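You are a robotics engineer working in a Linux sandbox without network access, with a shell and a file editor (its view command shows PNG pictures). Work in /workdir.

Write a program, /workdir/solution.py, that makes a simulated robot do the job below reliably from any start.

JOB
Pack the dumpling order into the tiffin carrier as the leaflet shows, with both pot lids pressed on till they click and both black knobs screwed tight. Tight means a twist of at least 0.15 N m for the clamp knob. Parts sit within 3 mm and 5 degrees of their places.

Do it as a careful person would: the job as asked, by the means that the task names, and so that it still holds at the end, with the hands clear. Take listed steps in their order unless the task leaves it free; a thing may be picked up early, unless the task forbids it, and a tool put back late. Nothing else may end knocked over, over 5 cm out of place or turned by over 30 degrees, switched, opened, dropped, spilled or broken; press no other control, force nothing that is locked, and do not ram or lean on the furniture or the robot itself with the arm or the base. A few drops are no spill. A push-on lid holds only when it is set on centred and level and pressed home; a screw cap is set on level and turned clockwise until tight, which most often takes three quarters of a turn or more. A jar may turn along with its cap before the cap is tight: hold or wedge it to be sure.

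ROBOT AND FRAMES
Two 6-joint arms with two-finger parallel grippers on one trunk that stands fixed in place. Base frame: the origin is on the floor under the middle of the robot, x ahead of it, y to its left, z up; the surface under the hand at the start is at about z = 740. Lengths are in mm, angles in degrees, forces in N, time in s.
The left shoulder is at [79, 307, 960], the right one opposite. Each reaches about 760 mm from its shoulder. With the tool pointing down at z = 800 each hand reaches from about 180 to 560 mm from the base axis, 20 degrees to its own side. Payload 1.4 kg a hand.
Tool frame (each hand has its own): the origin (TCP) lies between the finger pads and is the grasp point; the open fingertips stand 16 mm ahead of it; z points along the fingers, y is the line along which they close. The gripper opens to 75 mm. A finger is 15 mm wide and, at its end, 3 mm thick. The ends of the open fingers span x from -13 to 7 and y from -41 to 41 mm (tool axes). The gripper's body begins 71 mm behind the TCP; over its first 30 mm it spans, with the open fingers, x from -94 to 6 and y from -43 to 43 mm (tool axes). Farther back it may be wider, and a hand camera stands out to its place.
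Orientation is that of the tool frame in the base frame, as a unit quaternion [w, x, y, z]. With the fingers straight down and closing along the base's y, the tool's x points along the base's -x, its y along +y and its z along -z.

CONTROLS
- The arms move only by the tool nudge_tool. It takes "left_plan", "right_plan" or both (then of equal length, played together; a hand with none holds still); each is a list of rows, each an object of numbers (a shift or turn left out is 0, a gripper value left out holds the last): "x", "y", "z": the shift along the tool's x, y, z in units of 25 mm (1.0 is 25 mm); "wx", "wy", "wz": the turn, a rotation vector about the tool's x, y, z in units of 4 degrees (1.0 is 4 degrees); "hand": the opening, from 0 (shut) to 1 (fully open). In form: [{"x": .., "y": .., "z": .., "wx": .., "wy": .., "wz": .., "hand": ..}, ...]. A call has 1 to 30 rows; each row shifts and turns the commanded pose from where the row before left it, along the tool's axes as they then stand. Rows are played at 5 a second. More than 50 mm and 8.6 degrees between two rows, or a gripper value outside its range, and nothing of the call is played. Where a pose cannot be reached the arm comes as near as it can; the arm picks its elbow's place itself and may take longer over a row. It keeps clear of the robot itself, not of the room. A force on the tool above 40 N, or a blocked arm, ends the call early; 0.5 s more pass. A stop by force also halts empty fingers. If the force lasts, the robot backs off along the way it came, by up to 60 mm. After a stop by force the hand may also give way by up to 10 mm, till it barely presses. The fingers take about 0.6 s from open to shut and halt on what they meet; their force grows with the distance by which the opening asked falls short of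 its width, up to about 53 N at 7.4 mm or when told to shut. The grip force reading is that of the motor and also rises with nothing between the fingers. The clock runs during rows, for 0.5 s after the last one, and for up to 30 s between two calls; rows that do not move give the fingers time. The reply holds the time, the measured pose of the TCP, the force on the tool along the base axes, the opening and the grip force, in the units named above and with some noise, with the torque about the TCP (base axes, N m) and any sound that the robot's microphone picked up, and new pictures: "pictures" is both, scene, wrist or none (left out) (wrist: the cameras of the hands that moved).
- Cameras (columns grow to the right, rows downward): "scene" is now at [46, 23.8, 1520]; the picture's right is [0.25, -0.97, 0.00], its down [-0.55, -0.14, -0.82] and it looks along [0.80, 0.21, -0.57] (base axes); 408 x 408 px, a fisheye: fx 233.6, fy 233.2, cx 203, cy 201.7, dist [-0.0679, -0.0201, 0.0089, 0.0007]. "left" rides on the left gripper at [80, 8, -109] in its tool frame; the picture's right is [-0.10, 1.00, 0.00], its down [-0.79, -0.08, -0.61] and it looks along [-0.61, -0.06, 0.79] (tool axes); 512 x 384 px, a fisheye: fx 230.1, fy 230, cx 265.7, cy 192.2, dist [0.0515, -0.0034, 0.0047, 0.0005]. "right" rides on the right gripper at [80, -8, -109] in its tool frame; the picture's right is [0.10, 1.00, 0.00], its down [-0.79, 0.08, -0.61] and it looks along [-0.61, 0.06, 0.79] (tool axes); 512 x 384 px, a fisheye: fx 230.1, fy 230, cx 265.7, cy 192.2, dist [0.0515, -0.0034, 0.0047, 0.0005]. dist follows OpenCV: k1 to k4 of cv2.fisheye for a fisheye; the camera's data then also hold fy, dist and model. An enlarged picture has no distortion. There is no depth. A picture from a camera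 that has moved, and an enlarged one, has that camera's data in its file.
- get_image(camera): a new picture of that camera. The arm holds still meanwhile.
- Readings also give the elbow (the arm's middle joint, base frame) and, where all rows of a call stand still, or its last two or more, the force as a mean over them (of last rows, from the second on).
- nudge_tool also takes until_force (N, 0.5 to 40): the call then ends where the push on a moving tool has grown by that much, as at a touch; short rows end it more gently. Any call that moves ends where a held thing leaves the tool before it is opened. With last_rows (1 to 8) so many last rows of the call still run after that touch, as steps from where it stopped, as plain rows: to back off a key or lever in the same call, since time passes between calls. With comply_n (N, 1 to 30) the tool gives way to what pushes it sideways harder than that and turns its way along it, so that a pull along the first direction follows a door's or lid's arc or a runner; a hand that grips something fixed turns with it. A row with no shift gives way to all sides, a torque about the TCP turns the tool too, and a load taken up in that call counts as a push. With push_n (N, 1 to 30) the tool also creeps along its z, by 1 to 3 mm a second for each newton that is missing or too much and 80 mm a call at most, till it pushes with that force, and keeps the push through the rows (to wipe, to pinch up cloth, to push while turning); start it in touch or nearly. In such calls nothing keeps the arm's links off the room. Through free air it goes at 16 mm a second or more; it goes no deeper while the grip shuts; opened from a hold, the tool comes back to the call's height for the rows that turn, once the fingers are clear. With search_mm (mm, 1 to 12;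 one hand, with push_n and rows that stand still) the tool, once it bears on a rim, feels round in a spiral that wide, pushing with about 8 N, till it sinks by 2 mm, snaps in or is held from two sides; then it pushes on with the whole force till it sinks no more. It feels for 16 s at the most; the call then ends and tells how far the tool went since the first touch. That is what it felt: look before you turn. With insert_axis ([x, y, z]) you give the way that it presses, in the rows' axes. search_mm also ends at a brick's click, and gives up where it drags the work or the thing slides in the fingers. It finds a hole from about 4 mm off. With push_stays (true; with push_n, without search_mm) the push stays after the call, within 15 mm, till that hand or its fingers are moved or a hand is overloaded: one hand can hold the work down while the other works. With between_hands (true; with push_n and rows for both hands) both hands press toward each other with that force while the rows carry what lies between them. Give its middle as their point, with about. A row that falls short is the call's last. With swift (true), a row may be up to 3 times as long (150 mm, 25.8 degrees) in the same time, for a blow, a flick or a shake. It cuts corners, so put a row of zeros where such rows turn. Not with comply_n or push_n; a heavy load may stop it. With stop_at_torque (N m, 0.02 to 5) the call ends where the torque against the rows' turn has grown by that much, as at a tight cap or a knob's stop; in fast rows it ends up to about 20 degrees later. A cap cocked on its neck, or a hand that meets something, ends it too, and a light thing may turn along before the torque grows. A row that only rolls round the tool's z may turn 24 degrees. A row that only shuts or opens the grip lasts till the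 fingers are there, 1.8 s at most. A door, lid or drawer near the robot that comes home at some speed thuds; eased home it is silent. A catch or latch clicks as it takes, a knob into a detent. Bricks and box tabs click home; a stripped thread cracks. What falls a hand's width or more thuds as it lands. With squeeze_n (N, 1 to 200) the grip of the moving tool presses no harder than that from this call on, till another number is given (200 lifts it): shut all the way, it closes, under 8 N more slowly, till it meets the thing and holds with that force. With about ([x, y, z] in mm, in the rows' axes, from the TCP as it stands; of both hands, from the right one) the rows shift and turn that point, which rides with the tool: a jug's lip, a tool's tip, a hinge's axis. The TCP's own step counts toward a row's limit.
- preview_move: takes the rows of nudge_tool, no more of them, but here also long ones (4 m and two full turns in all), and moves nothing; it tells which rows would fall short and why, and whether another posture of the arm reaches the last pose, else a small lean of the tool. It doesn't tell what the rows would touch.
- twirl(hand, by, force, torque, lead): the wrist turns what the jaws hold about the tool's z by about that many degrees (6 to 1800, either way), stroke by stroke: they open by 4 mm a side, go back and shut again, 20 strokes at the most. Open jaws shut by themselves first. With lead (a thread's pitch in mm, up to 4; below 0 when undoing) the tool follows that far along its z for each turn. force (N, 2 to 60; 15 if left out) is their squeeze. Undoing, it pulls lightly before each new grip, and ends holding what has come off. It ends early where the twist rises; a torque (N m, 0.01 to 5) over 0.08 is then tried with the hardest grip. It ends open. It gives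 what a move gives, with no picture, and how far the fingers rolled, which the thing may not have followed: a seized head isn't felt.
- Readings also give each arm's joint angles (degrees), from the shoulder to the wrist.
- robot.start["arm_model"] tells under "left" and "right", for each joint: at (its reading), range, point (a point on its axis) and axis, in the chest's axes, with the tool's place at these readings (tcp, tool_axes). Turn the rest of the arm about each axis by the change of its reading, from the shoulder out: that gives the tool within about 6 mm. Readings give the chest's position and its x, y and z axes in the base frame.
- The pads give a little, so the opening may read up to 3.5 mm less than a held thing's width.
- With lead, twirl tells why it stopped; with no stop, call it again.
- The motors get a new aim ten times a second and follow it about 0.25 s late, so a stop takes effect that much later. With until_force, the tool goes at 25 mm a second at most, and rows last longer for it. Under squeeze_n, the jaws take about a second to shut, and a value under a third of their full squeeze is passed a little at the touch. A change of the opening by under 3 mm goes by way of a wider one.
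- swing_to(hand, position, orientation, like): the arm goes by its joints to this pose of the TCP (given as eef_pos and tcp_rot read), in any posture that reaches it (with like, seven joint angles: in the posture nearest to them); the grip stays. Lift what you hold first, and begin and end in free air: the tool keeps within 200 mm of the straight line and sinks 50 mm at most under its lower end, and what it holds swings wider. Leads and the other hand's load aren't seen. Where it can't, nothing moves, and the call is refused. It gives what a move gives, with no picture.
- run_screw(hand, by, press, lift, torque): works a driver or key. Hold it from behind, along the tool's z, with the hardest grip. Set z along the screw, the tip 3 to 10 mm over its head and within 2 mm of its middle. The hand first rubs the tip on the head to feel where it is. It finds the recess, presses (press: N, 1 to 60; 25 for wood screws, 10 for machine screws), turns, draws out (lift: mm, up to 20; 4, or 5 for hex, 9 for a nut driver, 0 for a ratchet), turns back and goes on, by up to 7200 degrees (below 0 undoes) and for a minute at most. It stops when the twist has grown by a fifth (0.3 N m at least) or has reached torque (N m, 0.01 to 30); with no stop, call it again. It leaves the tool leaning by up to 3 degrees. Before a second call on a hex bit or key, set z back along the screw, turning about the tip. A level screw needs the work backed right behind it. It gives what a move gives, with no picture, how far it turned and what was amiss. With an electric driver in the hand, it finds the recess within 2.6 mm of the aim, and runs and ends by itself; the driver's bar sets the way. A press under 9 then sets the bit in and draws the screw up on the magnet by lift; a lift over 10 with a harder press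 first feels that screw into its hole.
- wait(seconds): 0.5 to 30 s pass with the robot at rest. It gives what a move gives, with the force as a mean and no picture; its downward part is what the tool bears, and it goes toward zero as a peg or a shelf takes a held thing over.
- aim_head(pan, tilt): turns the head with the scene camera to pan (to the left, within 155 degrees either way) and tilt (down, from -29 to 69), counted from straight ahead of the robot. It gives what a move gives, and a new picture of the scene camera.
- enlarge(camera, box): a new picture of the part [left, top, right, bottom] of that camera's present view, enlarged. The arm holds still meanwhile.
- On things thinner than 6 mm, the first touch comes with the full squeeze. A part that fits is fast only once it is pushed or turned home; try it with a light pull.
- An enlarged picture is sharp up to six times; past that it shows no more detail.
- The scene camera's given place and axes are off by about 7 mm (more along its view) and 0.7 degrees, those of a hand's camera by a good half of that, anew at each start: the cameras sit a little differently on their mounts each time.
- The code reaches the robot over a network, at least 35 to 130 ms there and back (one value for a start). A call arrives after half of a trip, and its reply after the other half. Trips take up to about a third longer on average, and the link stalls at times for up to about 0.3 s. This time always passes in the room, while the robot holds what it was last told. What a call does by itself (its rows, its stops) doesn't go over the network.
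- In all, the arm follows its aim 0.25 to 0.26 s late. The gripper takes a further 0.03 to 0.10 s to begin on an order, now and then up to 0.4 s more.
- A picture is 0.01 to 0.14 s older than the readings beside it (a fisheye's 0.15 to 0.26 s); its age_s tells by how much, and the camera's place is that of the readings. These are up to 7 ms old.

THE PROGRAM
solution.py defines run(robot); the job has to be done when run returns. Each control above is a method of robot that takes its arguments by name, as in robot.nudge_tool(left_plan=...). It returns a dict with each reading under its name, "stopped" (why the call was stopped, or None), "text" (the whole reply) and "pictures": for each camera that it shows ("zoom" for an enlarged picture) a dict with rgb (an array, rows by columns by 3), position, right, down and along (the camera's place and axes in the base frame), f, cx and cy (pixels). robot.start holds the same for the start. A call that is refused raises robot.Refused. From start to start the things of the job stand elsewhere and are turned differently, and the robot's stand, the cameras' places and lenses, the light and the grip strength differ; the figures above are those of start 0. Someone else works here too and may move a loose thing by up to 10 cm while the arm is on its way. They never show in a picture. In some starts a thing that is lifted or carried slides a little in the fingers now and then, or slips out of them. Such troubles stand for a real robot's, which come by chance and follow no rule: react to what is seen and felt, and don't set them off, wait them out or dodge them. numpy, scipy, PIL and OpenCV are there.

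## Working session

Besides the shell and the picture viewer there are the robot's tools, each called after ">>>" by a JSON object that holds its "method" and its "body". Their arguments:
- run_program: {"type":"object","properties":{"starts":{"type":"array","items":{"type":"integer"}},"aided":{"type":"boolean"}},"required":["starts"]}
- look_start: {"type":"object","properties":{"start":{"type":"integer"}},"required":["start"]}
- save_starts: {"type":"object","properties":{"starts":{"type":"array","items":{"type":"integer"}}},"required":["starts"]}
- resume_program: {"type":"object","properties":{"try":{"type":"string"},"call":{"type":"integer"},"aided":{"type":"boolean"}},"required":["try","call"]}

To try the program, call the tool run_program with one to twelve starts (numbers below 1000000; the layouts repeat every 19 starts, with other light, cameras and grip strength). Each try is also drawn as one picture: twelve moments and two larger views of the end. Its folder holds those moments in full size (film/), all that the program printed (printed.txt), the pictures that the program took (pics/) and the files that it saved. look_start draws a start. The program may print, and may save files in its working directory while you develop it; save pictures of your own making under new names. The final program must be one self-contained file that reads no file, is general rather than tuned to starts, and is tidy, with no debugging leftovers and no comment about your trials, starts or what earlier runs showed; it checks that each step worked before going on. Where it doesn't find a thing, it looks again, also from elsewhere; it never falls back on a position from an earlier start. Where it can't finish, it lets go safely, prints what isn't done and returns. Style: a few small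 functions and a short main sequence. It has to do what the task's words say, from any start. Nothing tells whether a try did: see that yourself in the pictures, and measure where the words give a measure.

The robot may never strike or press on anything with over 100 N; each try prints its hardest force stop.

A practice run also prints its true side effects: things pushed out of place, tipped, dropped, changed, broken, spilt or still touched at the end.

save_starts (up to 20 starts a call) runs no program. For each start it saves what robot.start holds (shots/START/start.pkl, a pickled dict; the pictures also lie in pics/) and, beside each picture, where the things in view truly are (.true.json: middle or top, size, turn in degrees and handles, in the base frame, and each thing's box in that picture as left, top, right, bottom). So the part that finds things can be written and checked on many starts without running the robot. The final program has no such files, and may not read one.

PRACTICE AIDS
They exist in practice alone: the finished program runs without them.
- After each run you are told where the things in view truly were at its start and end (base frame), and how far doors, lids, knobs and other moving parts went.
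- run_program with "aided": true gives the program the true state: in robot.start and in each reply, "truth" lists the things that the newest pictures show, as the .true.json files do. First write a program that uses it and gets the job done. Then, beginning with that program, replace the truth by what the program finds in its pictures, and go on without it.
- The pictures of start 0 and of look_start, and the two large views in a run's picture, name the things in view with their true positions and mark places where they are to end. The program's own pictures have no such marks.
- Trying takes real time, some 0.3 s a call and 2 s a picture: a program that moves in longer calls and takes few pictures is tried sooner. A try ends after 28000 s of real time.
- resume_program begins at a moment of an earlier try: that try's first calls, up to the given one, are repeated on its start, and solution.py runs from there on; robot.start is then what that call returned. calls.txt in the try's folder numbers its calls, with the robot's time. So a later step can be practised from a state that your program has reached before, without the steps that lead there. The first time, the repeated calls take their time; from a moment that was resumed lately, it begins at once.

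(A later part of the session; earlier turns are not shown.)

```bash
cd /workdir; cat src/d_survey.py src/e_arm.py
```

```text
# ---------------------------------------------------------------- finding things on the table

# For each kind: how many there are; the look, length and width of the patch it makes, and the heights that this spans.
KIT = {"blue tin": (1, "blue", 166, 80, (0, 34)), "yellow tin": (1, "yellow", 166, 80, (0, 34)),
       "red tin": (1, "red", 166, 80, (0, 34)), "cover": (1, "cream", 166, 80, (3, 3)),
       "parcel": (6, "leaf", 67, 27, (3, 13)), "pot": (2, "sauce", 33, 33, (21, 21)),
       "dish": (1, "dish", 33, 33, (5, 20)), "lid": (2, "green", 45, 45, (1, 9)),
       "handle": (1, "wood", 68, 17, (35, 35)), "frame": (1, "plain", 200, 70, (4, 4)),
       "knob": (2, "dark", 25, 25, (4, 13))}
CELL, CORNER, CELLS = 2.0, np.array([220.0, -640.0]), (370, 710)     # the grid of the top view


def level(shift, turn):
    """The freedom (see fit) of a thing that lies flat."""
    return np.array([shift, shift, 0, 0, 0, turn])


def patch(length, width, yaw, smear, size):
    """A template: a rounded rectangle, turned by yaw and drawn out along x as a height is in the top view."""
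    rim = outline(length, width, width / 2 if length == width else width / 4, 0) @ rot(0, 0, yaw).T
    cells = np.vstack([rim + (s * smear / 2, 0, 0) for s in (-1, 1)])[:, 1::-1] / CELL + size // 2
    return cv2.fillConvexPoly(np.zeros((size, size), np.float32), cv2.convexHull(cells.round().astype(np.int32)), 1)


def strongest_line(image):
    """The nearly level line across the image where it rises most, as its row at each column."""
    rise = np.clip(ndimage.gaussian_filter1d(image, 1.5, axis=0, order=1), 0, .03)
    columns = np.arange(image.shape[1])
    lines = np.arange(20, len(image) - 20)[:, None, None] + np.outer(np.linspace(-.05, .05, 21), columns - columns.mean())
    totals = rise[lines.round().astype(int), columns].sum(-1)
    return lines[np.unravel_index(totals.argmax(), totals.shape)]


def mosaic(views, points):
    """The colours at the points, each from the view that has it farthest inside, all at one exposure."""
    rgb, depth = np.zeros(points.shape, np.float32), np.zeros(points.shape[:2])
    for view in views:
        uv = view.pixels(points)
        colours, inside = view.colours(uv) * view.grey, np.minimum(uv, view.size - uv).min(-1) * view.shows(points, 0)
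        both = (inside > 2) & (depth > 2)
        if both.sum() > 200:
            colours *= np.median((rgb[both] + 1) / (colours[both] + 1), 0)
        rgb[inside > depth], depth = colours[inside > depth], np.maximum(inside, depth)
    return rgb, depth > 0


def lighting(value, bare):
    """The smooth brightness of the bare table."""
    u, v = np.indices(CELLS) / 400
    terms = np.dstack([u ** i * v ** j for i in range(3) for j in range(5 - i)])
    A, b = terms[bare][::9], np.log(value[bare][::9] + .01)
    smooth = np.median(b)
    for spread in (.25, .15, .1, .06, .05, .05):
        weight = 1 / (1 + ((b - smooth) / spread) ** 2) ** 2
        factors = np.linalg.solve(A.T * weight @ A + np.eye(A.shape[1]) * .003, A.T @ (weight * b))
        smooth = A @ factors
    return np.exp(np.clip(terms @ factors, -.6, .6))


def cells_of(points):
    """The grid's cells under the points, as an index."""
    cells = np.clip(((points[..., :2] - CORNER) / CELL).round().astype(int), 0, np.subtract(CELLS, 1))
    return cells[..., 0], cells[..., 1]


def distance_from(things, eye=np.array([0, 0, 1e7])):
    """For each cell, how far it is from those that the things hide from the eye."""
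    mask = np.zeros(CELLS, np.uint8)
    mask[0, 0] = 1
    for thing in things:
        for points, *_ in thing.shape.blocks:
            rays = apply(thing.T, points) - eye
            cells = np.c_[cells_of(eye + rays * (TABLE - eye[2]) / rays[:, 2:])[::-1]]
            cv2.fillConvexPoly(mask, cv2.convexHull(cells.astype(np.int32)), 1)
    return CELL * cv2.distanceTransform(1 - mask, cv2.DIST_L2, 5)


class TopView:
    """One camera's views laid out on the table's plane, in units of the table's own grey."""

    def __init__(self, views, bounds=None):
        self.views, self.eye = views, views[0].camera.at
        self.xy = np.moveaxis(np.indices(CELLS), 0, -1) * CELL + CORNER
        rgb, seen = mosaic(views, np.dstack([self.xy, np.full(CELLS, TABLE)]))
        middle = seen & (self.xy[..., 0] > 450) & (self.xy[..., 0] < 720) & (abs(self.xy[..., 1]) < 450)
        self.hsv = cv2.cvtColor(rgb / np.median(rgb[middle if middle.sum() > 999 else seen], 0), cv2.COLOR_RGB2HSV)
        self.bounds = front, wall = bounds or (
            CORNER[0] + CELL * strongest_line(-self.hsv[:150, 150:450, 1]).max() + 10,
            CORNER[1] + CELL * (500 + strongest_line(self.hsv[120:280, 500:, 2].T).min()))
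        self.table = (self.xy[..., 0] > front - 5) & (self.xy[..., 1] < wall + 5) & seen
        self.hsv[..., 2] /= lighting(self.hsv[..., 2], self.table & (self.evidence("plain") > .9)
                                     & (self.hsv[..., 1] < .1) & (self.xy[..., 0] < front + 480))

    def evidence(self, look):
        _, saturation, value = np.moveaxis(self.hsv, -1, 0)
        if look == "dish":
            return np.maximum(self.evidence("navy"), self.evidence("red") * .7)
        if look == "dark":
            return np.clip((.75 - value) / .15, 0, 1) * (saturation < .25)
        if look == "cream":
            return has_hue(self.hsv, look) * (value > .85) * (saturation < .3)
        if look == "plain":
            return np.clip((.12 - ndimage.morphological_gradient(ndimage.gaussian_filter(value, .7), 3)) / .06, 0, 1)
        return has_hue(self.hsv, look)

    def candidates(self, kind, z, taken):
        """Poses, best first, at which a thing of this kind may stand at height z."""
        count, look, length, width, (low, high) = KIT[kind]
        scale = (self.eye[2] - TABLE) / (self.eye[2] - z - (low + high) / 2)
        evidence = np.float32(self.evidence(look) * (self.table & ~taken))
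        yaws, size = np.arange(0, 180 if length > width else 1, 5), int((length * scale + 80) / CELL) | 1
        scores, around = [], np.maximum(evidence, self.hsv[..., 2] > 1.4)
        for yaw in yaws:
            inner, outer = (patch(length * scale + rim, width * scale + rim, yaw, .8 * (high - low), size)
                            for rim in (0, 16))
            scores.append(cv2.filter2D(evidence, -1, inner / inner.sum())
                          - .6 * cv2.filter2D(around, -1, (outer - inner) / (outer - inner).sum()))
        best, yaw = np.max(scores, 0), yaws[np.argmax(scores, 0)]
        for _ in range(count + 5):
            cell = np.unravel_index(best.argmax(), CELLS)
            if best[cell] < .2:
                return
            yield flat(*(self.eye[:2] + (self.xy[cell] - self.eye[:2]) / scale), z, yaw[cell])
            best[norm(self.xy - self.xy[cell], axis=-1) < .45 * (width + length / 2)] = 0

    def find(self, kind, count, known, z=TABLE, among=False):
        """Up to count more things of this kind, beside (or among) the known ones, each checked against its edges."""
        rated, taken = [], [thing for thing in known if thing.kind == kind and thing.at[2] > z - 9 or not among]
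        for T in self.candidates(kind, z, distance_from(taken, self.eye) == 0) if count else ():
            thing = Thing(kind, T)
            freedom = level(10, 10 * bool(thing.shape.period))
            share, seen = fit(self.views, [thing], known + [thing], {thing: freedom}, 10)[thing]
            for _ in range(2 * (.2 < share < .7)):
                share, seen = fit(self.views, [thing], known + [thing], {thing: freedom}, 14)[thing]
            if share > .45 and seen > 12 and all(norm(thing.at - t.at) > 20 for _, t in rated):
                rated.append((share, thing))
            if sum(share > .7 for share, _ in rated) >= count:
                break
        return [thing for _, thing in sorted(rated, key=lambda pair: -pair[0])[:count]]

    def strangers(self, known):
        """The height of the wall and of whatever else is on the table, each as high as its patch allows."""
        odd = (abs(self.hsv[..., 2] - .95) > .33) | (self.hsv[..., 1] > .3) | (self.evidence("cream") > .9)
        odd = ndimage.binary_opening(odd & self.table & (distance_from(known, self.eye) > 10), np.ones((3, 3)))
        labels, _ = ndimage.label(ndimage.binary_fill_holes(ndimage.binary_closing(odd, np.ones((9, 9)))))
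        heights = np.where(self.xy[..., 1] > self.bounds[1], 1700, TABLE)
        for k, (rows, _) in enumerate(ndimage.find_objects(labels)):
            if (labels == k + 1).sum() > 100:
                heights[labels == k + 1] = TABLE + min(1.3 * CELL * (rows.stop - rows.start), 400)
        return heights


# ---------------------------------------------------------------- an arm

SIDES = {"left": 1, "right": -1}
# Base, shoulder, elbow, wrist pitch, wrist yaw and roll: each joint's place on the link before it, and its axis.
JOINTS = [((60, 0, 960), 2), ((20, 0, 0), 1), ((0, 0, 264), 1), ((245, 0, 60), 1), ((74, 0, 0), 2), ((0, 0, 0), 0)]
LIMITS = np.array([(-100, 100), (-85, 115), (20, 170), (-86, 86), (-84, 84), (-114, 114)])
SLACK = np.array([.15, .45, .35, .25, .28, .18])    # degrees by which a joint trails its aim
UPPER_ARM, FOREARM, FOREARM_BEND = 264.0, np.hypot(245, 60), np.degrees(np.arctan2(60, 245))
WRIST_TO_TOOL = pose((166.3, 0, -44), rot(0, 90, 0))
# How far the readings may err: each joint, the pose of the arm's foot and that of the tool.
DOUBT = np.diag(np.r_[.5, 1, .5, 4, 1.5, 2, 9, 9, 9, .7, .7, .7, 2, 2, 2, .4, .4, .4] ** 2)
TWIST, LEAD = 0.2, 1.0      # a knob's torque (N m) and thread pitch


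class Setback(Exception):
    """Something is not as expected: look again and start the step afresh."""


def links(side, q):
    """The poses of the forearm, the wrist and the tool at the joint angles (any number of them)."""
    poses = [flat(0, 300 * SIDES[side], 0)]
    for (place, axis), angle in zip(JOINTS, np.moveaxis(q - (0, 0, 90, 0, 0, 0), -1, 0)):
        poses.append(poses[-1] @ pose(place, rot(np.multiply.outer(angle, np.eye(3)[axis]))))
    return poses[3], poses[4], poses[6] @ WRIST_TO_TOOL


def inverse(side, T):
    """The joint angles for tool poses (any number of them); the elbow is straight where they are too far."""
    W = T @ inv(WRIST_TO_TOOL)
    x, y, z = np.moveaxis(W[..., :3, 3] - (60, 300 * SIDES[side], 960), -1, 0)
    base = np.arctan2(y, x)
    c, s = np.cos(base)[..., None], np.sin(base)[..., None]
    ahead, aside = c * W[..., 0, :3] + s * W[..., 1, :3], c * W[..., 1, :3] - s * W[..., 0, :3]
    pitch = np.arctan2(-W[..., 2, 0], ahead[..., 0])
    r, z = np.hypot(x, y) - 20 - 74 * np.cos(pitch), z + 74 * np.sin(pitch)
    bend = np.arccos(np.clip((r * r + z * z - UPPER_ARM ** 2 - FOREARM ** 2) / (2 * UPPER_ARM * FOREARM), -1, 1))
    shoulder = np.arctan2(r, z) - np.arctan2(FOREARM * np.sin(bend), UPPER_ARM + FOREARM * np.cos(bend))
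    elbow = bend + np.radians(FOREARM_BEND)
    return np.degrees(np.stack([base, shoulder, elbow, pitch - shoulder - elbow + np.pi / 2,
                                np.arcsin(np.clip(aside[..., 0], -1, 1)), np.arctan2(-aside[..., 2], aside[..., 1])], -1))


def between(A, B, step=30.0, turn=6.0):
    """Poses from A (left out) to B in a straight line."""
    d = gap(A, B)
    count = int(max(norm(d[:3]) / step, norm(d[3:]) / turn)) + 1
    return [shifted(A, d[:3] * k / count, d[3:] * k / count) for k in range(1, count + 1)]


def sweep(start, end, step):
    """Joint angles from start (left out) to end, all joints at once."""
    return np.linspace(start, end, int((abs(end - start) * (1, 1, .8, .7, .7, .5)).max() / step) + 2)[1:]


class Arm:
    """Moves a hand to true poses. How the readings err is learnt from the hand's camera."""

    def __init__(self, robot, side):
        self.robot, self.side = robot, side
        self.errors, self.doubt = np.zeros(18), DOUBT
        self.rest = (np.zeros(6), np.zeros(3))      # what the last look left unexplained, and where
        self.parts = [Thing(kind, np.eye(4)) for kind in ("forearm", "wrist", "hand")]
        for part, shape in zip(self.parts, (FOREARM_SHAPE, WRIST_SHAPE, None)):
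            part.shape, part.margin = shape, 1.5
        self.hand, self.held, self.clicked = self.parts[2], None, False
        self.pads = Thing("pads", np.eye(4))        # carries the held thing, and shifts as that slides
        self.take(robot.start)
        self.command, self.target = self.read, self.q
        self.sense, self.bias = np.ones(6), np.zeros(6)     # each joint's last direction, and its sag
        self.camera = Thing("camera", inv(self.read) @ camera_pose(robot.start["pictures"][side]))
        self.camera.parent = self.pads.parent = self.hand
        self.whole = View(robot.start["pictures"][side], self.camera)
        usual = pose((450, 250 * SIDES[side], 800), DOWN)
        self.learn(inverse(side, usual), usual, (5, 5, 5, 99, 99, 99))

    def take(self, reply):
        w, x, y, z = reply[self.side + "_tcp_rot"]
        self.read = pose(reply[self.side + "_eef_pos"], Rotation.from_quat([x, y, z, w]).as_matrix())
        self.q, self.width = inverse(self.side, self.read), reply[self.side + "_gripper_width"]
        self.reply, self.hand.shape = reply, hand_shape(round(self.width))
        self.clicked |= "snap" in str(reply.get("heard"))
        for part, T in zip(self.parts, (*self.model(self.q)[:2], self.true(self.q))):
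            part.T = T

    def model(self, q, errors=None):
        """Where the forearm, the wrist and the tool are at these readings of the joints."""
        e = self.errors if errors is None else errors
        forearm, wrist, tool = (pose(e[6:9], rot(e[9:12])) @ T for T in links(self.side, q + e[:6]))
        return forearm, wrist, tool @ pose(e[12:15], rot(e[15:]))

    def joints(self, T):
        """The readings of the joints that the model gives for tool poses."""
        e = self.errors
        return inverse(self.side, inv(pose(e[6:9], rot(e[9:12]))) @ T @ inv(pose(e[12:15], rot(e[15:])))) - e[:6]

    def room(self, T):
        """How many degrees the joints stay inside their limits at tool poses; below 0 is out of reach."""
        q = self.joints(T)
        q[..., 2] += min(self.errors[2], 0)
        return np.minimum(q - LIMITS[:, 0], LIMITS[:, 1] - q).min(-1)

    def leftover(self, T):
        return self.rest[0] * np.exp(-(norm(T[:3, 3] - self.rest[1]) / 150) ** 2)

    def true(self, q):
        T = self.model(q)[2]
        return shifted(T, *np.split(self.leftover(T), 2))

    def aim(self, T):
        return self.joints(shifted(T, *np.split(-self.leftover(T), 2)))

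    def slopes(self, q):
        T = self.model(q)[2]
        return np.array([gap(T, self.model(q, self.errors + d)[2]) for d in np.eye(18) * .01]).T / .01

    def uncertainty(self):
        """How far the hand may be off (see fit); less where it has just looked."""
        J = np.kron(np.eye(2), self.hand.T[:3, :3].T) @ self.slopes(self.q)
        play = min(1 + norm(self.hand.at - self.rest[1]) / 100, 2.5)
        return np.hypot(np.sqrt(np.diag(J @ self.doubt @ J.T)), play * np.repeat([1, .25], 3))

    def learn(self, q, T, noise=(1.5, 1.5, 1.5, .35, .35, .35)):
        """Takes in that at the readings q the hand is truly at T."""
        J, before = self.slopes(q), self.errors
        gain = self.doubt @ J.T @ inv(J @ self.doubt @ J.T + np.diag(np.square(noise)))
        for _ in range(3):
            self.errors = before + gain @ (gap(self.model(q)[2], T) + J @ (self.errors - before))
        self.doubt = self.doubt - gain @ J @ self.doubt + 1e-4 * DOUBT
        self.rest = (gap(self.model(q)[2], T), T[:3, 3].copy())

    def commands(self, path):
        """The poses to command for joint angles, each joint led by as much as its friction holds it back."""
        aims, far = [], self.target
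        for q in path:
            self.sense = np.where((q - far) * self.sense < -.1, -self.sense, self.sense)
            far = np.where((q - far) * self.sense > 0, q, far)
            aims.append(np.clip(q + self.sense * SLACK + self.bias, *(LIMITS + (-2, 2)).T))
        self.target = path[-1]
        return links(self.side, np.array(aims))[2]

    def follow(self, path, **options):
        return play({self: path}, **options)

    def move(self, goal, step=20.0, **options):
        """Goes to the goal in a straight line."""
        return self.follow([self.aim(T) for T in between(self.true(self.target), goal, step, step / 4)], **options)

    def trim(self, share=.85):
        """Makes up for how far the arm is off its aim."""
        self.bias = np.clip(self.bias + share * (self.target - self.q), -4, 4)

    def miss(self, goal, spots=((0, 0, 0),)):
        """How far the spots (tool frame) are from where the goal has them; height counts less."""
        return norm((apply(goal, spots) - apply(self.hand.T, spots)) * (1, 1, .55), axis=1).max()

    def arrive(self, goal, tolerance, spots=((0, 0, 0),), tries=4):
        """Comes down to the goal again and again, always the same way, till it is met."""
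        wanted = self.aim(goal)
        back = self.aim(shifted(goal, 5 * UP)) - wanted
        back += np.where(abs(back) > .15, np.sign(back), -self.sense) * .25
        for k in range(tries):
            self.follow([*sweep(self.target, wanted + back, 2), *(wanted + back * share for share in (1, .5, 0))])
            if self.miss(goal, spots) < tolerance or k == tries - 1:
                return
            self.trim(.5 if k else .85)

    def reset(self):
        """Sets the commanded pose anew, as after a stop it is only roughly known."""
        x, y, z, w = Rotation.from_matrix(self.command[:3, :3]).as_quat().tolist()
        self.take(self.robot.swing_to(hand=self.side, position=self.command[:3, 3].tolist(), orientation=[w, x, y, z]))
        self.bias = np.zeros(6)

    def grip(self, opening, force=200):
        self.take(self.robot.nudge_tool(**{self.side + "_plan": [{"hand": opening / 75}, {}]}, squeeze_n=force))
        return self.width

    def twirl(self, angle):
        """Screws down the knob between the fingers. Returns how far it rolled, and whether the knob came tight."""
        reply = self.robot.twirl(hand=self.side, by=angle, force=15, torque=TWIST, lead=LEAD)
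        self.take(reply)
        self.command = self.commands([self.q])[0]
        return reply.get("fingers rolled", 0), "torque" in str(reply["stopped"])

    def snap(self, around=None, size=60):
        """A view of the hand's camera: all of it, or enlarged to size (mm) round a point."""
        if around is None:
            return View(self.robot.get_image(camera=self.side)["pictures"][self.side], self.camera)
        return enlarged(self.robot, self.side, self.whole, around, size)


def play(paths, opening=None, **options):
    """Takes each arm through its joint angles and lets it come to rest. Returns why it stopped early, if it did."""
    commands = {arm: arm.commands(path) for arm, path in paths.items()}
    stages = [{arm: arm.command for arm in paths}]
    for goals in zip(*commands.values()):
        lines = [between(stages[-1][arm], goal, 48, 8.4) for arm, goal in zip(paths, goals)]
        stages += [{arm: line[min(k, len(line) - 1)] for arm, line in zip(paths, lines)}
                   for k in range(max(map(len, lines)))]
    stages += stages[-1:] * 2
    for first in range(0, len(stages) - 1, 30):
        poses = {arm: [stage[arm] for stage in stages[first:first + 31]] for arm in paths}
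        plans = {arm.side + "_plan": [row(A, B, opening) for A, B in zip(line, line[1:])] for arm, line in poses.items()}
        reply = next(iter(paths)).robot.nudge_tool(**plans, **options)
        for arm, line in poses.items():
            arm.take(reply)
            arm.command = line[-1]
            if reply["stopped"]:
                arm.target, arm.command = arm.q, arm.read
        if reply["stopped"]:
            return reply["stopped"]


def row(A, B, opening):
    step = inv(A) @ B
    values = dict(zip(("x", "y", "z", "wx", "wy", "wz"), np.r_[step[:3, 3] / 25, rotvec(step) / 4].round(5).tolist()))
    return values if opening is None else {**values, "hand": opening / 75}


def enlarged(robot, name, whole, around, size):
    middle, half = whole.pixels(around), whole.f[0] * size / 2 / norm(around - whole.camera.at)
    half = min(max(half, whole.size[0] / 12), whole.size[1] / 2 - 1)
    middle = np.clip(middle, half, whole.size - half)
    area = [int(v) for v in (*(middle - half), *(middle + half))]
    return View(robot.enlarge(camera=name, box=area)["pictures"]["zoom"], whole.camera)
```

```bash
cd /workdir; cat src/f_world.py src/g_plan.py
```

```text
# ---------------------------------------------------------------- what is where

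PARKED = np.array([0, -25, 85, 45, 0, 0.0])     # joint angles: raised, and out of the scene camera's sight
SCENE_PLAY = np.array([1.5, 1.5, 1.5, .15, .15, .15])
STACK = ("frame", "blue tin", "yellow tin", "red tin", "cover")


def slide(thing, across=.25, down=1.5):
    """The freedom (see fit) of a held thing. How far away a small one is can't be seen, so one way must be known."""
    most = max(across, down)
    return np.array([most, .5, most, .3, most, .5] if thing.shape.big else [across, .35, down, .3, .7 * most, .5])


class World:
    """The things of the job as last seen, and the ways to look at them."""

    def __init__(self, robot):
        self.robot, self.things, self.bounds, self.busy = robot, [], None, None
        self.packed = {}        # the thing that each finished step has put in place
        self.arms = [Arm(robot, side) for side in SIDES]
        picture = robot.aim_head(pan=0, tilt=55)["pictures"]["scene"]
        self.head = Thing("camera", camera_pose(picture))
        self.whole = View(picture, self.head)

    def of_kind(self, kind):
        return [thing for thing in self.things if thing.kind == kind]

    def loose(self, kind):
        return [thing for thing in self.of_kind(kind) if thing not in self.packed.values()]

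    def hiders(self):
        return self.things + [part for arm in self.arms for part in arm.parts]

    def missing(self):
        return {kind: KIT[kind][0] - len(self.of_kind(kind)) for kind in KIT if len(self.of_kind(kind)) < KIT[kind][0]}

    def stack(self):
        """The frame and the tins and cover on it, from the bottom up."""
        return sorted((thing for thing in self.things if thing.kind in STACK
                       and (thing.kind == "frame" or thing.parent in self.things)), key=lambda thing: thing.at[2])

    def forget(self, thing):
        self.things = [other for other in self.things if not other.rides_on(thing)]

    def survey(self):
        """Checks the known things and seeks the others with the scene camera; the arms must be parked."""
        places = [(x, y, TABLE + 10) for x in (430, 690) for y in (20, -210, -440, 250, 480)]
        views = [enlarged(self.robot, "scene", self.whole, np.array(p), 320) for p in places]
        top, known = TopView(views, self.bounds), {thing: level(2, 1) for thing in self.things if not thing.parent}
        self.review(top, fit(views, self.things, self.hiders(), {self.head: SCENE_PLAY, **known}, 5))
        self.seek(top)
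        if not self.bounds:
            for _ in range(2):
                fit(views, self.things, self.things,
                    {self.head: np.array([1, 1, 9, .7, .7, .1]), **{thing: level(20, 3) for thing in self.things}}, 3)
            top = TopView(views)
            self.bounds, heights = top.bounds, top.strangers(self.things)
            self.ground = ndimage.maximum_filter(heights, 25)
            self.leeway = CELL * ndimage.distance_transform_edt(heights == TABLE) - 6

    def review(self, top, shares):
        """Forgets the loose things that are no longer where they were, and follows the carrier if it was moved."""
        stack = self.stack()
        for thing, (share, seen) in shares.items():
            if not thing.parent and thing not in stack[:len(stack) > 1] and share < .4 and seen > 8:
                self.forget(thing)
        if len(stack) > 1 and shares[stack[-1]][0] < .35:
            others = [thing for thing in self.things if not thing.rides_on(stack[0])]
            for found in top.find(stack[-1].kind, 1, others, stack[-1].at[2]):
                turn = yaw_of(stack[0].T) + wrap(yaw_of(found.T) - yaw_of(stack[0].T), 180)
                stack[0].T = flat(*found.at[:2], TABLE, turn)

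    def seek(self, top):
        """Seeks what is missing on the bare table, then in tins and on the carrier."""
        for kind, count in self.missing().items():
            self.things += top.find(kind, count, self.things)
        floors = [thing.at[2] + TIN_FLOOR for thing in self.stack()[1:]]
        for z in [TABLE + TIN_FLOOR] + floors[-1:] if self.bounds else ():
            for kind, count in self.missing().items():
                self.things += top.find(kind, count, self.things, z, among=True)

    def look(self, arm, free={}, close=(), reach=6.0):
        """Corrects the poses of the hand, of what it holds and of the free things. Returns how well each is seen.

        close: points and sizes for enlarged views, with which the scene camera looks too.
        """
        views = [arm.snap()] + [arm.snap(*spot) for spot in close]
        free = {arm.hand: arm.uncertainty(), **({arm.pads: slide(arm.held)} if arm.held else {}), **free}
        if close:
            views += [enlarged(self.robot, "scene", self.whole, np.mean([p for p, _ in close], 0), 280)]
            free[self.head] = SCENE_PLAY
        shown = [thing for thing in self.things if views[0].shows(apply(thing.T, thing.shape.corners[::5])).any()]
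        loose = {thing: level(1, .5 * bool(thing.shape.period)) for thing in shown if not thing.parent}
        fit(views, shown, self.hiders(), free, reach)
        shares = fit(views, shown, self.hiders(), {**loose, **free}, 2)
        arm.learn(arm.q, arm.hand.T)
        self.views = views
        for thing in loose:
            if shares[thing][0] < .2 and shares[thing][1] > 25 and norm(thing.at - arm.camera.at) < 320:
                self.follow_up(thing, views[0])
        return collections.defaultdict(lambda: (0, 0), shares)

    def follow_up(self, thing, view):
        """Seeks a thing that isn't seen at its place round about it, in this view and with the scene camera."""
        others = [other for other in self.hiders() if other is not thing]
        for view in (view, enlarged(self.robot, "scene", self.whole, thing.at, 380)):
            for found in TopView([view], self.bounds).find(thing.kind, 1, others):
                if norm(found.at - thing.at) < 130:
                    thing.T = found.T
                    return

    def find_fingertips(self, arm):
        """Corrects where the camera sits on the hand."""
        tips = Thing("fingertips", arm.hand.T)
        tips.shape = fingertips_shape(arm.width)
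        views = [arm.snap(), arm.snap(arm.hand.at, 120)]
        return [fit(views, [tips], [], {arm.camera: np.array([4, 4, 4, 0, 0, 0])}, reach) for reach in (9, 3)][-1][tips]

    def find_bearings(self, arm):
        """Turns the hand's pose till the coloured things fall where its camera sees them."""
        view, start = arm.snap(), arm.hand.T
        hsv = cv2.cvtColor(view.rgb, cv2.COLOR_RGB2HSV)
        turns = np.array(list(itertools.product(range(-8, 9, 2), range(-12, 13, 2), range(-6, 7, 2))))
        backs = np.array([start @ inv(shifted(start, 0, turn)) for turn in turns])
        scores = -.002 * (turns ** 2).sum(1)
        for thing in self.things:
            _, look, length, width, heights = KIT[thing.kind]
            if look in ("red", "blue", "yellow", "leaf", "green"):
                seen = cv2.GaussianBlur(np.float32(has_hue(hsv, look)), (0, 0), 2)
                for rim, weight in ((-8, 1), (24, -.5)):
                    points = apply(thing.T, outline(length + rim, width + rim, 8, np.mean(heights), steps=3))
                    points = points @ backs[:, :3, :3].transpose(0, 2, 1) + backs[:, None, :3, 3]
                    u, v = np.moveaxis(np.clip(view.pixels(points), 0, view.size - 1).astype(int), -1, 0)
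                    scores += weight * (seen[v, u] * view.shows(points)).mean(1)
        arm.hand.T = shifted(start, 0, turns[scores.argmax()])
        for reach in (16, 6):
            shares = fit([view], self.things, self.hiders(), {arm.hand: np.array([8, 8, 8, 3, 3, 3])}, reach)
        arm.learn(arm.q, arm.hand.T)
        return agreement(shares)


# ---------------------------------------------------------------- grasps, and ways to carry things

# pick: the tool on the thing as it lies; hold: the same once the closing fingers have drawn it in line.
Grasp = collections.namedtuple("Grasp", "pick hold opening cost")
Way = collections.namedtuple("Way", "arm grasp goal cost")
NEAR, WIDE = 2.0, 10.0      # clearance where the hand has looked, and on its way
# For things gripped from above: their width, and how high the fingertips stay above their foot.
TOP_GRIPS = {"parcel": (28, 7.5), "pot": (38, 9), "dish": (35, 9), "lid": (45, 2), "knob": (26, 3.5), "cover": (23, 4.5)}


def attitude(yaw=0, pitch=0, lean=0):
    """Tool axes: pitched about the line along which the fingers close, and that line leaning."""
    return rot(0, 0, yaw) @ rot(lean, 0, 0) @ rot(0, -pitch, 0) @ DOWN


def from_above(kind, x, R):
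    width, floor = TOP_GRIPS[kind]
    tips = box((-7, 7), (-width / 2 - 3, width / 2 + 3), [5]) @ R.T
    return backed(pose((x, 0, floor - tips[:, 2].min()), R), 11)


def tin_grasps():
    """One long wall between the fingers; a leaning hand reaches farther, and tips the empty tin up as it shuts."""
    for side, flip, x, pitch, lean in itertools.product(
            (0, 180), (0, 180), (0, -20, 20, -32, 32, -55, 55), (0, -10, 10, -20, 20, -32, 32, 45), (0, 10, 20, 30, 38, 44)):
        rim, depth = flat(0, 0, 0, side) @ pose((x, -41, TIN_HEIGHT)), min(25, 28 * np.cos(np.radians(lean)))
        hold, slant = backed(pose(R=attitude(flip, pitch)), 16 - depth), depth * np.tan(np.radians(lean))
        yield Grasp(rim @ pose(R=rot(lean, 0, 0)) @ pose((0, -slant / 2, 0)) @ hold, rim @ hold, max(18, slant + 10),
                    abs(x) / 40 + abs(pitch) / 25 + (lean / 25) ** 2)


def handle_grasps():
    for yaw, x, pitch, lean in itertools.product((0, 180), (0, -15, 15), (0, -15, 15, -30, 30), range(-72, 73, 8)):
        hold = backed(pose((x, 0, 34.7), attitude(yaw, pitch, lean)), 4)
        yield Grasp(hold, hold, 28, abs(x) / 20 + abs(pitch) / 25 + (lean / 45) ** 2)


def long_grasps(kind, offsets):
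    """Across a parcel or the cover's ridge; fingers that come askew turn it as they shut."""
    manners = [(askew, 0, 11) for askew in (0, -20, 20, -35, 35, -45, 45)] + [(0, lean, 5) for lean in (0, -7, 7)]
    for yaw, x, pitch, (askew, lean, spare) in itertools.product(
            (0, 180), offsets, (0, -10, 10, -20, 20, -30, 30, 38, 45), manners):
        hold, a = from_above(kind, x, attitude(yaw, pitch)), np.radians(abs(askew))
        pick = flat(x, 0, 0, askew) @ flat(-x, 0, 0) @ from_above(kind, x, attitude(yaw, pitch, lean))
        yield Grasp(pick, hold, (TOP_GRIPS[kind][0] + 18 * np.sin(a)) / np.cos(a) + spare,
                    abs(x) / 14 / (1 + 7 * (kind == "cover")) + (pitch / 25) ** 2 + abs(askew) / 15 + abs(lean) / 4 + (11 - spare) / 4)


def round_grasps(kind):
    for yaw, pitch in itertools.product(range(0, 360, 15), (0, -10, 10, -20, 20, 30, 38, 44, 49)):
        hold = from_above(kind, 0, attitude(yaw, pitch))
        yield Grasp(hold, hold, TOP_GRIPS[kind][0] + 12, abs(pitch) / 15)


@functools.lru_cache(None)
def grasps(kind):
    """All grasps of a kind of thing, as one Grasp of arrays."""
    family = (tin_grasps() if "tin" in kind else handle_grasps() if kind == "handle"
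              else long_grasps(kind, (0, -14, 14)) if kind == "parcel"
              else long_grasps(kind, (0, -25, 25, -55, 55)) if kind == "cover" else round_grasps(kind))
    return Grasp(*map(np.array, zip(*family)))


def clearance(world, arm, q, width, ignore, load=None):
    """For each set of joint angles, how far the arm and its load (points in the tool frame) keep from everything."""
    forearm, wrist, tool = arm.model(q)
    hand = np.vstack([hand_shape(round(width)).cloud(7), CAMERA_SHAPE.cloud(9)])
    parts = [(forearm, FOREARM_SHAPE.cloud(20), 12), (wrist, WRIST_SHAPE.cloud(20), 12),
             (tool, hand, .04 * norm(hand, axis=1) - .7)] + [(tool, load, 0)] * (load is not None)
    points = np.concatenate([apply(T, cloud) for T, cloud, _ in parts], 1)
    cells, z = cells_of(points), points[..., 2] + NEAR - 1
    gaps = np.maximum(z - world.ground[cells], np.minimum(z - TABLE, world.leeway[cells]))
    low = points[..., 2] < TABLE + ROD_TOP + 35
    some, least = points[low], gaps[low]
    for thing in world.things:
        corners = apply(thing.T, thing.shape.corners)
        near = ((some > corners.min(0) - 30) & (some < corners.max(0) + 30)).all(1)
        if thing is not ignore and near.any():
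            least[near] = np.minimum(least[near], thing.distance(some[near]))
    gaps[low] = least
    return (gaps - np.concatenate([np.broadcast_to(play, len(cloud)) for _, cloud, play in parts])).min(1)


def way_out(world, arm, T, width, ignore, load=None, least=-2.0):
    """How far the hand must draw back from T (straight up, with a load) to be in the open; None if it can't."""
    steps = np.arange(0, 200, 8.0)
    poses = backed(T, steps) if load is None else shifted(T, np.outer(steps, UP))
    q = arm.joints(poses)
    blocked = (arm.room(poses) < min(least, 0)) | (clearance(world, arm, q, width, ignore) < least)
    count = np.argmax(np.r_[blocked, True])
    if count > 4:
        free = clearance(world, arm, q[4:count], width, None if load is None else ignore, load) > WIDE + 1
        return steps[4 + free.argmax()] if free.any() else None


def load_of(thing, hold):
    return apply(inv(hold), thing.shape.cloud(9))


def strain(arm, T):
    """A cost for poses near the end of the arm's reach."""
    room = np.minimum(arm.room(T), arm.room(shifted(T, 32 * UP)))
    return np.where(room > 1, (np.maximum(16 - room, 0) / 9) ** 2, np.inf)


def find_way(world, thing, goals, upright=False, tries=250):
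    """The easiest arm, grasp and goal (of poses, each with a cost) for carrying the thing in one go."""
    family, start = grasps(thing.kind), thing.T
    poses, extra = map(np.array, zip(*goals))
    usable = ~(upright & (family.hold[:, 2, 2] > -.999))
    if thing.parent:
        usable &= abs(family.pick - family.hold).max((1, 2)) < 1e-6
    costs = np.full((len(world.arms), len(family.cost), len(goals)), np.inf)
    for table, arm in zip(costs, world.arms):
        first = family.cost + strain(arm, start @ family.pick) + .3 * (arm is not world.busy)
        rows = np.isfinite(first) & usable
        table[rows] = first[rows, None] + extra + strain(arm, poses @ family.hold[rows, None])
    checked = set()
    for _ in range(tries):
        a, g, k = np.unravel_index(costs.argmin(), costs.shape)
        if np.isinf(costs[a, g, k]):
            return None
        arm, grasp = world.arms[a], Grasp(*(column[g] for column in family))
        if (a, g) not in checked and not can_stop(world, arm, thing, start, grasp.pick, grasp):
            costs[a, g] = np.inf
        elif can_stop(world, arm, thing, poses[k], grasp.hold, grasp._replace(opening=release_width(thing))):
            return Way(arm, grasp, k, costs[a, g, k])
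        checked.add((a, g))
        costs[a, g, k] = np.inf


def release_width(thing):
    return TOP_GRIPS[thing.kind][0] + 5 if thing.kind in TOP_GRIPS else 24 if thing.kind == "handle" else 12


def can_stop(world, arm, thing, T, tool, grasp):
    """Whether the hand gets to and from the thing at T, both empty and with it."""
    with thing.supposed(T):
        return all(way_out(world, arm, T @ tool, grasp.opening, thing, load, NEAR)
                   for load in (None, load_of(thing, grasp.hold)))


def free_spots(world, thing, reserved=()):
    """Places on the table with room round them for the thing, those near it and within easy reach first."""
    others = [other for other in world.things if other is not thing]
    room = np.where(world.ground > TABLE, 0, distance_from(others + list(reserved)))
    room[:int((world.bounds[0] + 10 - CORNER[0]) / CELL)] = 0
    yaws = range(0, 180, 15 if thing.shape.big else 45) if thing.shape.period else [0]
    spots = np.array([flat(0, 0, TABLE, yaw) for yaw in yaws])
    spots = shifted(spots[:, None], box(np.arange(world.bounds[0] + 25, 720, 12), np.arange(-480, 520, 12), [0])).reshape(-1, 4, 4)
    space = room[cells_of(apply(spots, thing.shape.cloud(12)))].min(1)
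    x, y = spots[:, :2, 3].T
    costs = (norm(spots[:, :2, 3] - thing.at[:2], axis=1) / 150 + np.maximum(np.hypot(x - 60, abs(y) - 300) - 470, 0) / 20
             + np.maximum(32 - space, 0) / 8 + np.maximum(world.bounds[0] + 50 - x, 0) / 20)
    costs[space < 16] = np.inf
    while np.isfinite(costs.min()):
        best = spots[costs.argmin()]
        yield best
        costs[(norm(spots[:, :2, 3] - best[:2, 3], axis=1) < 30) & (spots[:, :2, 0] @ best[:2, 0] > .9)] = np.inf


def alike(thing, T):
    """The poses in which the thing looks as it does at T."""
    return [T @ flat(0, 0, 0, yaw) for yaw in range(0, 360, thing.shape.period or 15)]


def rake_strokes(thing):
    """Tool poses with the shut fingers hooked over the thing's far side, each with the way to pull and a cost.

    A short hook comes down on the far edge; a full one clears it.
    """
    cloud = thing.shape.cloud(4) @ thing.T[:3, :3].T
    for heading, aside in itertools.product(range(-50, 51, 10), range(-60, 61, 15)):
        axes = rot(0, 0, heading)
        ahead, across, up = (cloud @ axes).T
        askew = abs(wrap(heading - yaw_of(thing.T), 90)) * bool(thing.shape.period)
        for tilt, roll, short in itertools.product((40, 46, 52, 57), (-90, 90), (0, .8)):
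            if ((abs(across - aside) < 3) & (up > 8)).any():
                beyond = ahead + (1 - short) * (up - 2) * np.tan(np.radians(tilt + 8))
                tip = thing.at + axes @ (beyond[(abs(across - aside) < 9) & (up > 8)].max() + 4, aside, 4.5)
                yield (backed(pose(tip, attitude(heading, tilt) @ rot(0, 0, roll)), 16), -axes[:, 0],
                       3 * abs(aside) / thing.shape.size + askew / 20 + tilt / 20 + short)


def find_rake(world, thing):
    """The arm, its pose and its stroke for raking the thing nearer; None if there is none."""
    room = distance_from([other for other in world.things if other is not thing])
    cloud, options = apply(thing.T, thing.shape.cloud(12)), []
    for (tool, way, cost), length in itertools.product(rake_strokes(thing), (130, 95, 65, 40)):
        swept = cloud + np.arange(20, length + 15, 10)[:, None, None] * way
        if room[cells_of(swept)].min() > 10:
            options.append((tool, length * way, cost - length / 40))
    if options:
        tools, strokes, costs = map(np.array, zip(*options))
        costs = np.array([costs + strain(arm, tools) + strain(arm, shifted(tools, strokes)) for arm in world.arms])
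        for a, k in zip(*np.unravel_index(costs.argsort(None)[:min(200, np.isfinite(costs).sum())], costs.shape)):
            arm, path = world.arms[a], shifted(tools[k], np.linspace(0, strokes[k], 8))
            if clearance(world, arm, arm.joints(path), 0, thing).min() > NEAR:
                return arm, tools[k], strokes[k]


def route(world, arm, end, width):
    """Joint angles that take the arm and its load from where it is to end, round everything."""
    held, start = arm.held, arm.target
    in_hand = inv(arm.hand.T) @ held.T if held else None
    load = load_of(held, inv(in_hand)) if held else None
    ends = np.array([start, end])
    margin = min(WIDE, clearance(world, arm, ends, width, held, load).min() - 2)

    def vias(q):
        T = arm.model(q)[2]
        inward = unit(np.r_[np.array([60, 300 * SIDES[arm.side]]) - T[:2, 3], 0])
        shifts = [up * UP + pull * inward for up in (20, 0, 50, 90, 130, 170, 230) for pull in (0, 50, 110, 180)]
        return np.clip(arm.joints(shifted(T, np.array(shifts))), *LIMITS.T)

    @functools.lru_cache(None)
    def is_free(i, j):
        q = sweep(stops[i], stops[j], 1.2)
        if held:
            path, usual = arm.model(q)[2] @ in_hand, arm.model(ends)[2] @ in_hand
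            if (tilt_of(path).max() > tilt_of(usual).max() + 15
                    or path[:, 0, 3].min() < min(world.bounds[0] + 10, usual[:, 0, 3].min() - 15)):
                return False
        gaps = clearance(world, arm, q, width, held, load)
        return gaps.min() > margin + 6 * (min(i, j) > 1)

    stops = np.vstack([ends, vias(start), vias(end)])
    places = np.c_[arm.model(stops)[2][:, :3, 3], stops]
    lengths, half = norm(places[:, None] - places, axis=-1), len(stops) // 2 + 1
    for i, j in sorted(itertools.product(range(2, half), range(half, len(stops))),
                       key=lambda ij: lengths[0, ij[0]] + lengths[ij] + lengths[ij[1], 1]):
        if is_free(0, i) and is_free(j, 1) and is_free(i, j):
            legs = [sweep(stops[a], stops[b], 3 if held else 4.5) for a, b in ((0, i), (i, j), (j, 1))]
            return np.vstack([np.vstack([leg, leg[-1]]) for leg in legs])
    raise Setback("no free path for the %s hand" % arm.side)


# ---------------------------------------------------------------- where the carrier is packed

def plate_gap(path, thing):
    """How near the frame's plate comes to the thing on its way through these poses."""
    points = apply(inv(np.array(path)), apply(thing.T, thing.shape.cloud(12)))
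    return norm(np.maximum(abs(points[..., :2]) - (75, 9.3), 0), axis=-1).min() - 31


def plan_station(world, frame):
    """A path for the frame to a place that both hands reach from above, and the things in its way."""
    options, start = [], frame.T
    yaw = yaw_of(start) + wrap(90 - yaw_of(start), 180)
    nearest = max(world.bounds[0] + 42, 370)
    for x, y, turn in itertools.product(np.arange(nearest, max(nearest, 430) + 1, 15), range(-30, 31, 15), (0, .5, .85)):
        end = flat(x, y, TABLE, yaw)
        via = flat(start[0, 3] + turn * (x - start[0, 3]), start[1, 3], TABLE, yaw) if turn else start
        path = between(start, via, 12, 2) + between(via, end, 12, 2)
        blockers = [thing for thing in world.things if thing is not frame and not thing.parent and (
            plate_gap(path, thing) < min(14, plate_gap([start], thing) - 3)
            or plate_gap([end], thing) < (14 if thing.shape.big else 36))]
        cost = sum(6 if thing.shape.big else 1 for thing in blockers) + abs(y) / 30 + max(x - 400, 0) / 40 + turn / 5
        options.append((cost, path, blockers))
    return min(options, key=lambda option: option[0])[1:]


def rod_grasp(world, arm, frame, path):
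    """How this hand holds the rod on its side all along the path, in the frame's axes."""
    poses, x = np.array([frame.T] + path[::3] + path[-1:]), ROD * SIDES[arm.side] * np.sign(frame.T[1, 0])
    options = []
    for heading, pitch in itertools.product(range(0, 61, 10), range(20, 76, 5)):
        hold = backed(pose((x, 0, 112), attitude(-np.sign(frame.T[1, 0]) * 90 - SIDES[arm.side] * heading, pitch)), 2)
        options.append((strain(arm, poses @ hold).max() + pitch / 40 + abs(heading - 25) / 40, hold))
    for cost, hold in sorted(options, key=lambda option: option[0]):
        if (np.isfinite(cost) and way_out(world, arm, frame.T @ hold, 30, frame, least=NEAR)
                and clearance(world, arm, arm.joints(poses @ hold), 30, frame).min() > WIDE):
            return hold
    raise Setback("the %s hand can't reach its rod" % arm.side)


def seats(thing, x, z):
    """The poses, relative to its holder, in which the thing may be set down at x and z, each with a cost."""
    if thing.kind != "parcel":
        return [(T, 0) for T in alike(thing, flat(x, 0, z))]
    return [(T @ pose(R=rot(roll, pitch, 0)), (abs(roll) + abs(pitch)) / 8)
            for T in alike(thing, flat(x, 0, z, 90)) for roll in (0, -6, 6) for pitch in (0, -5, 5)]
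```

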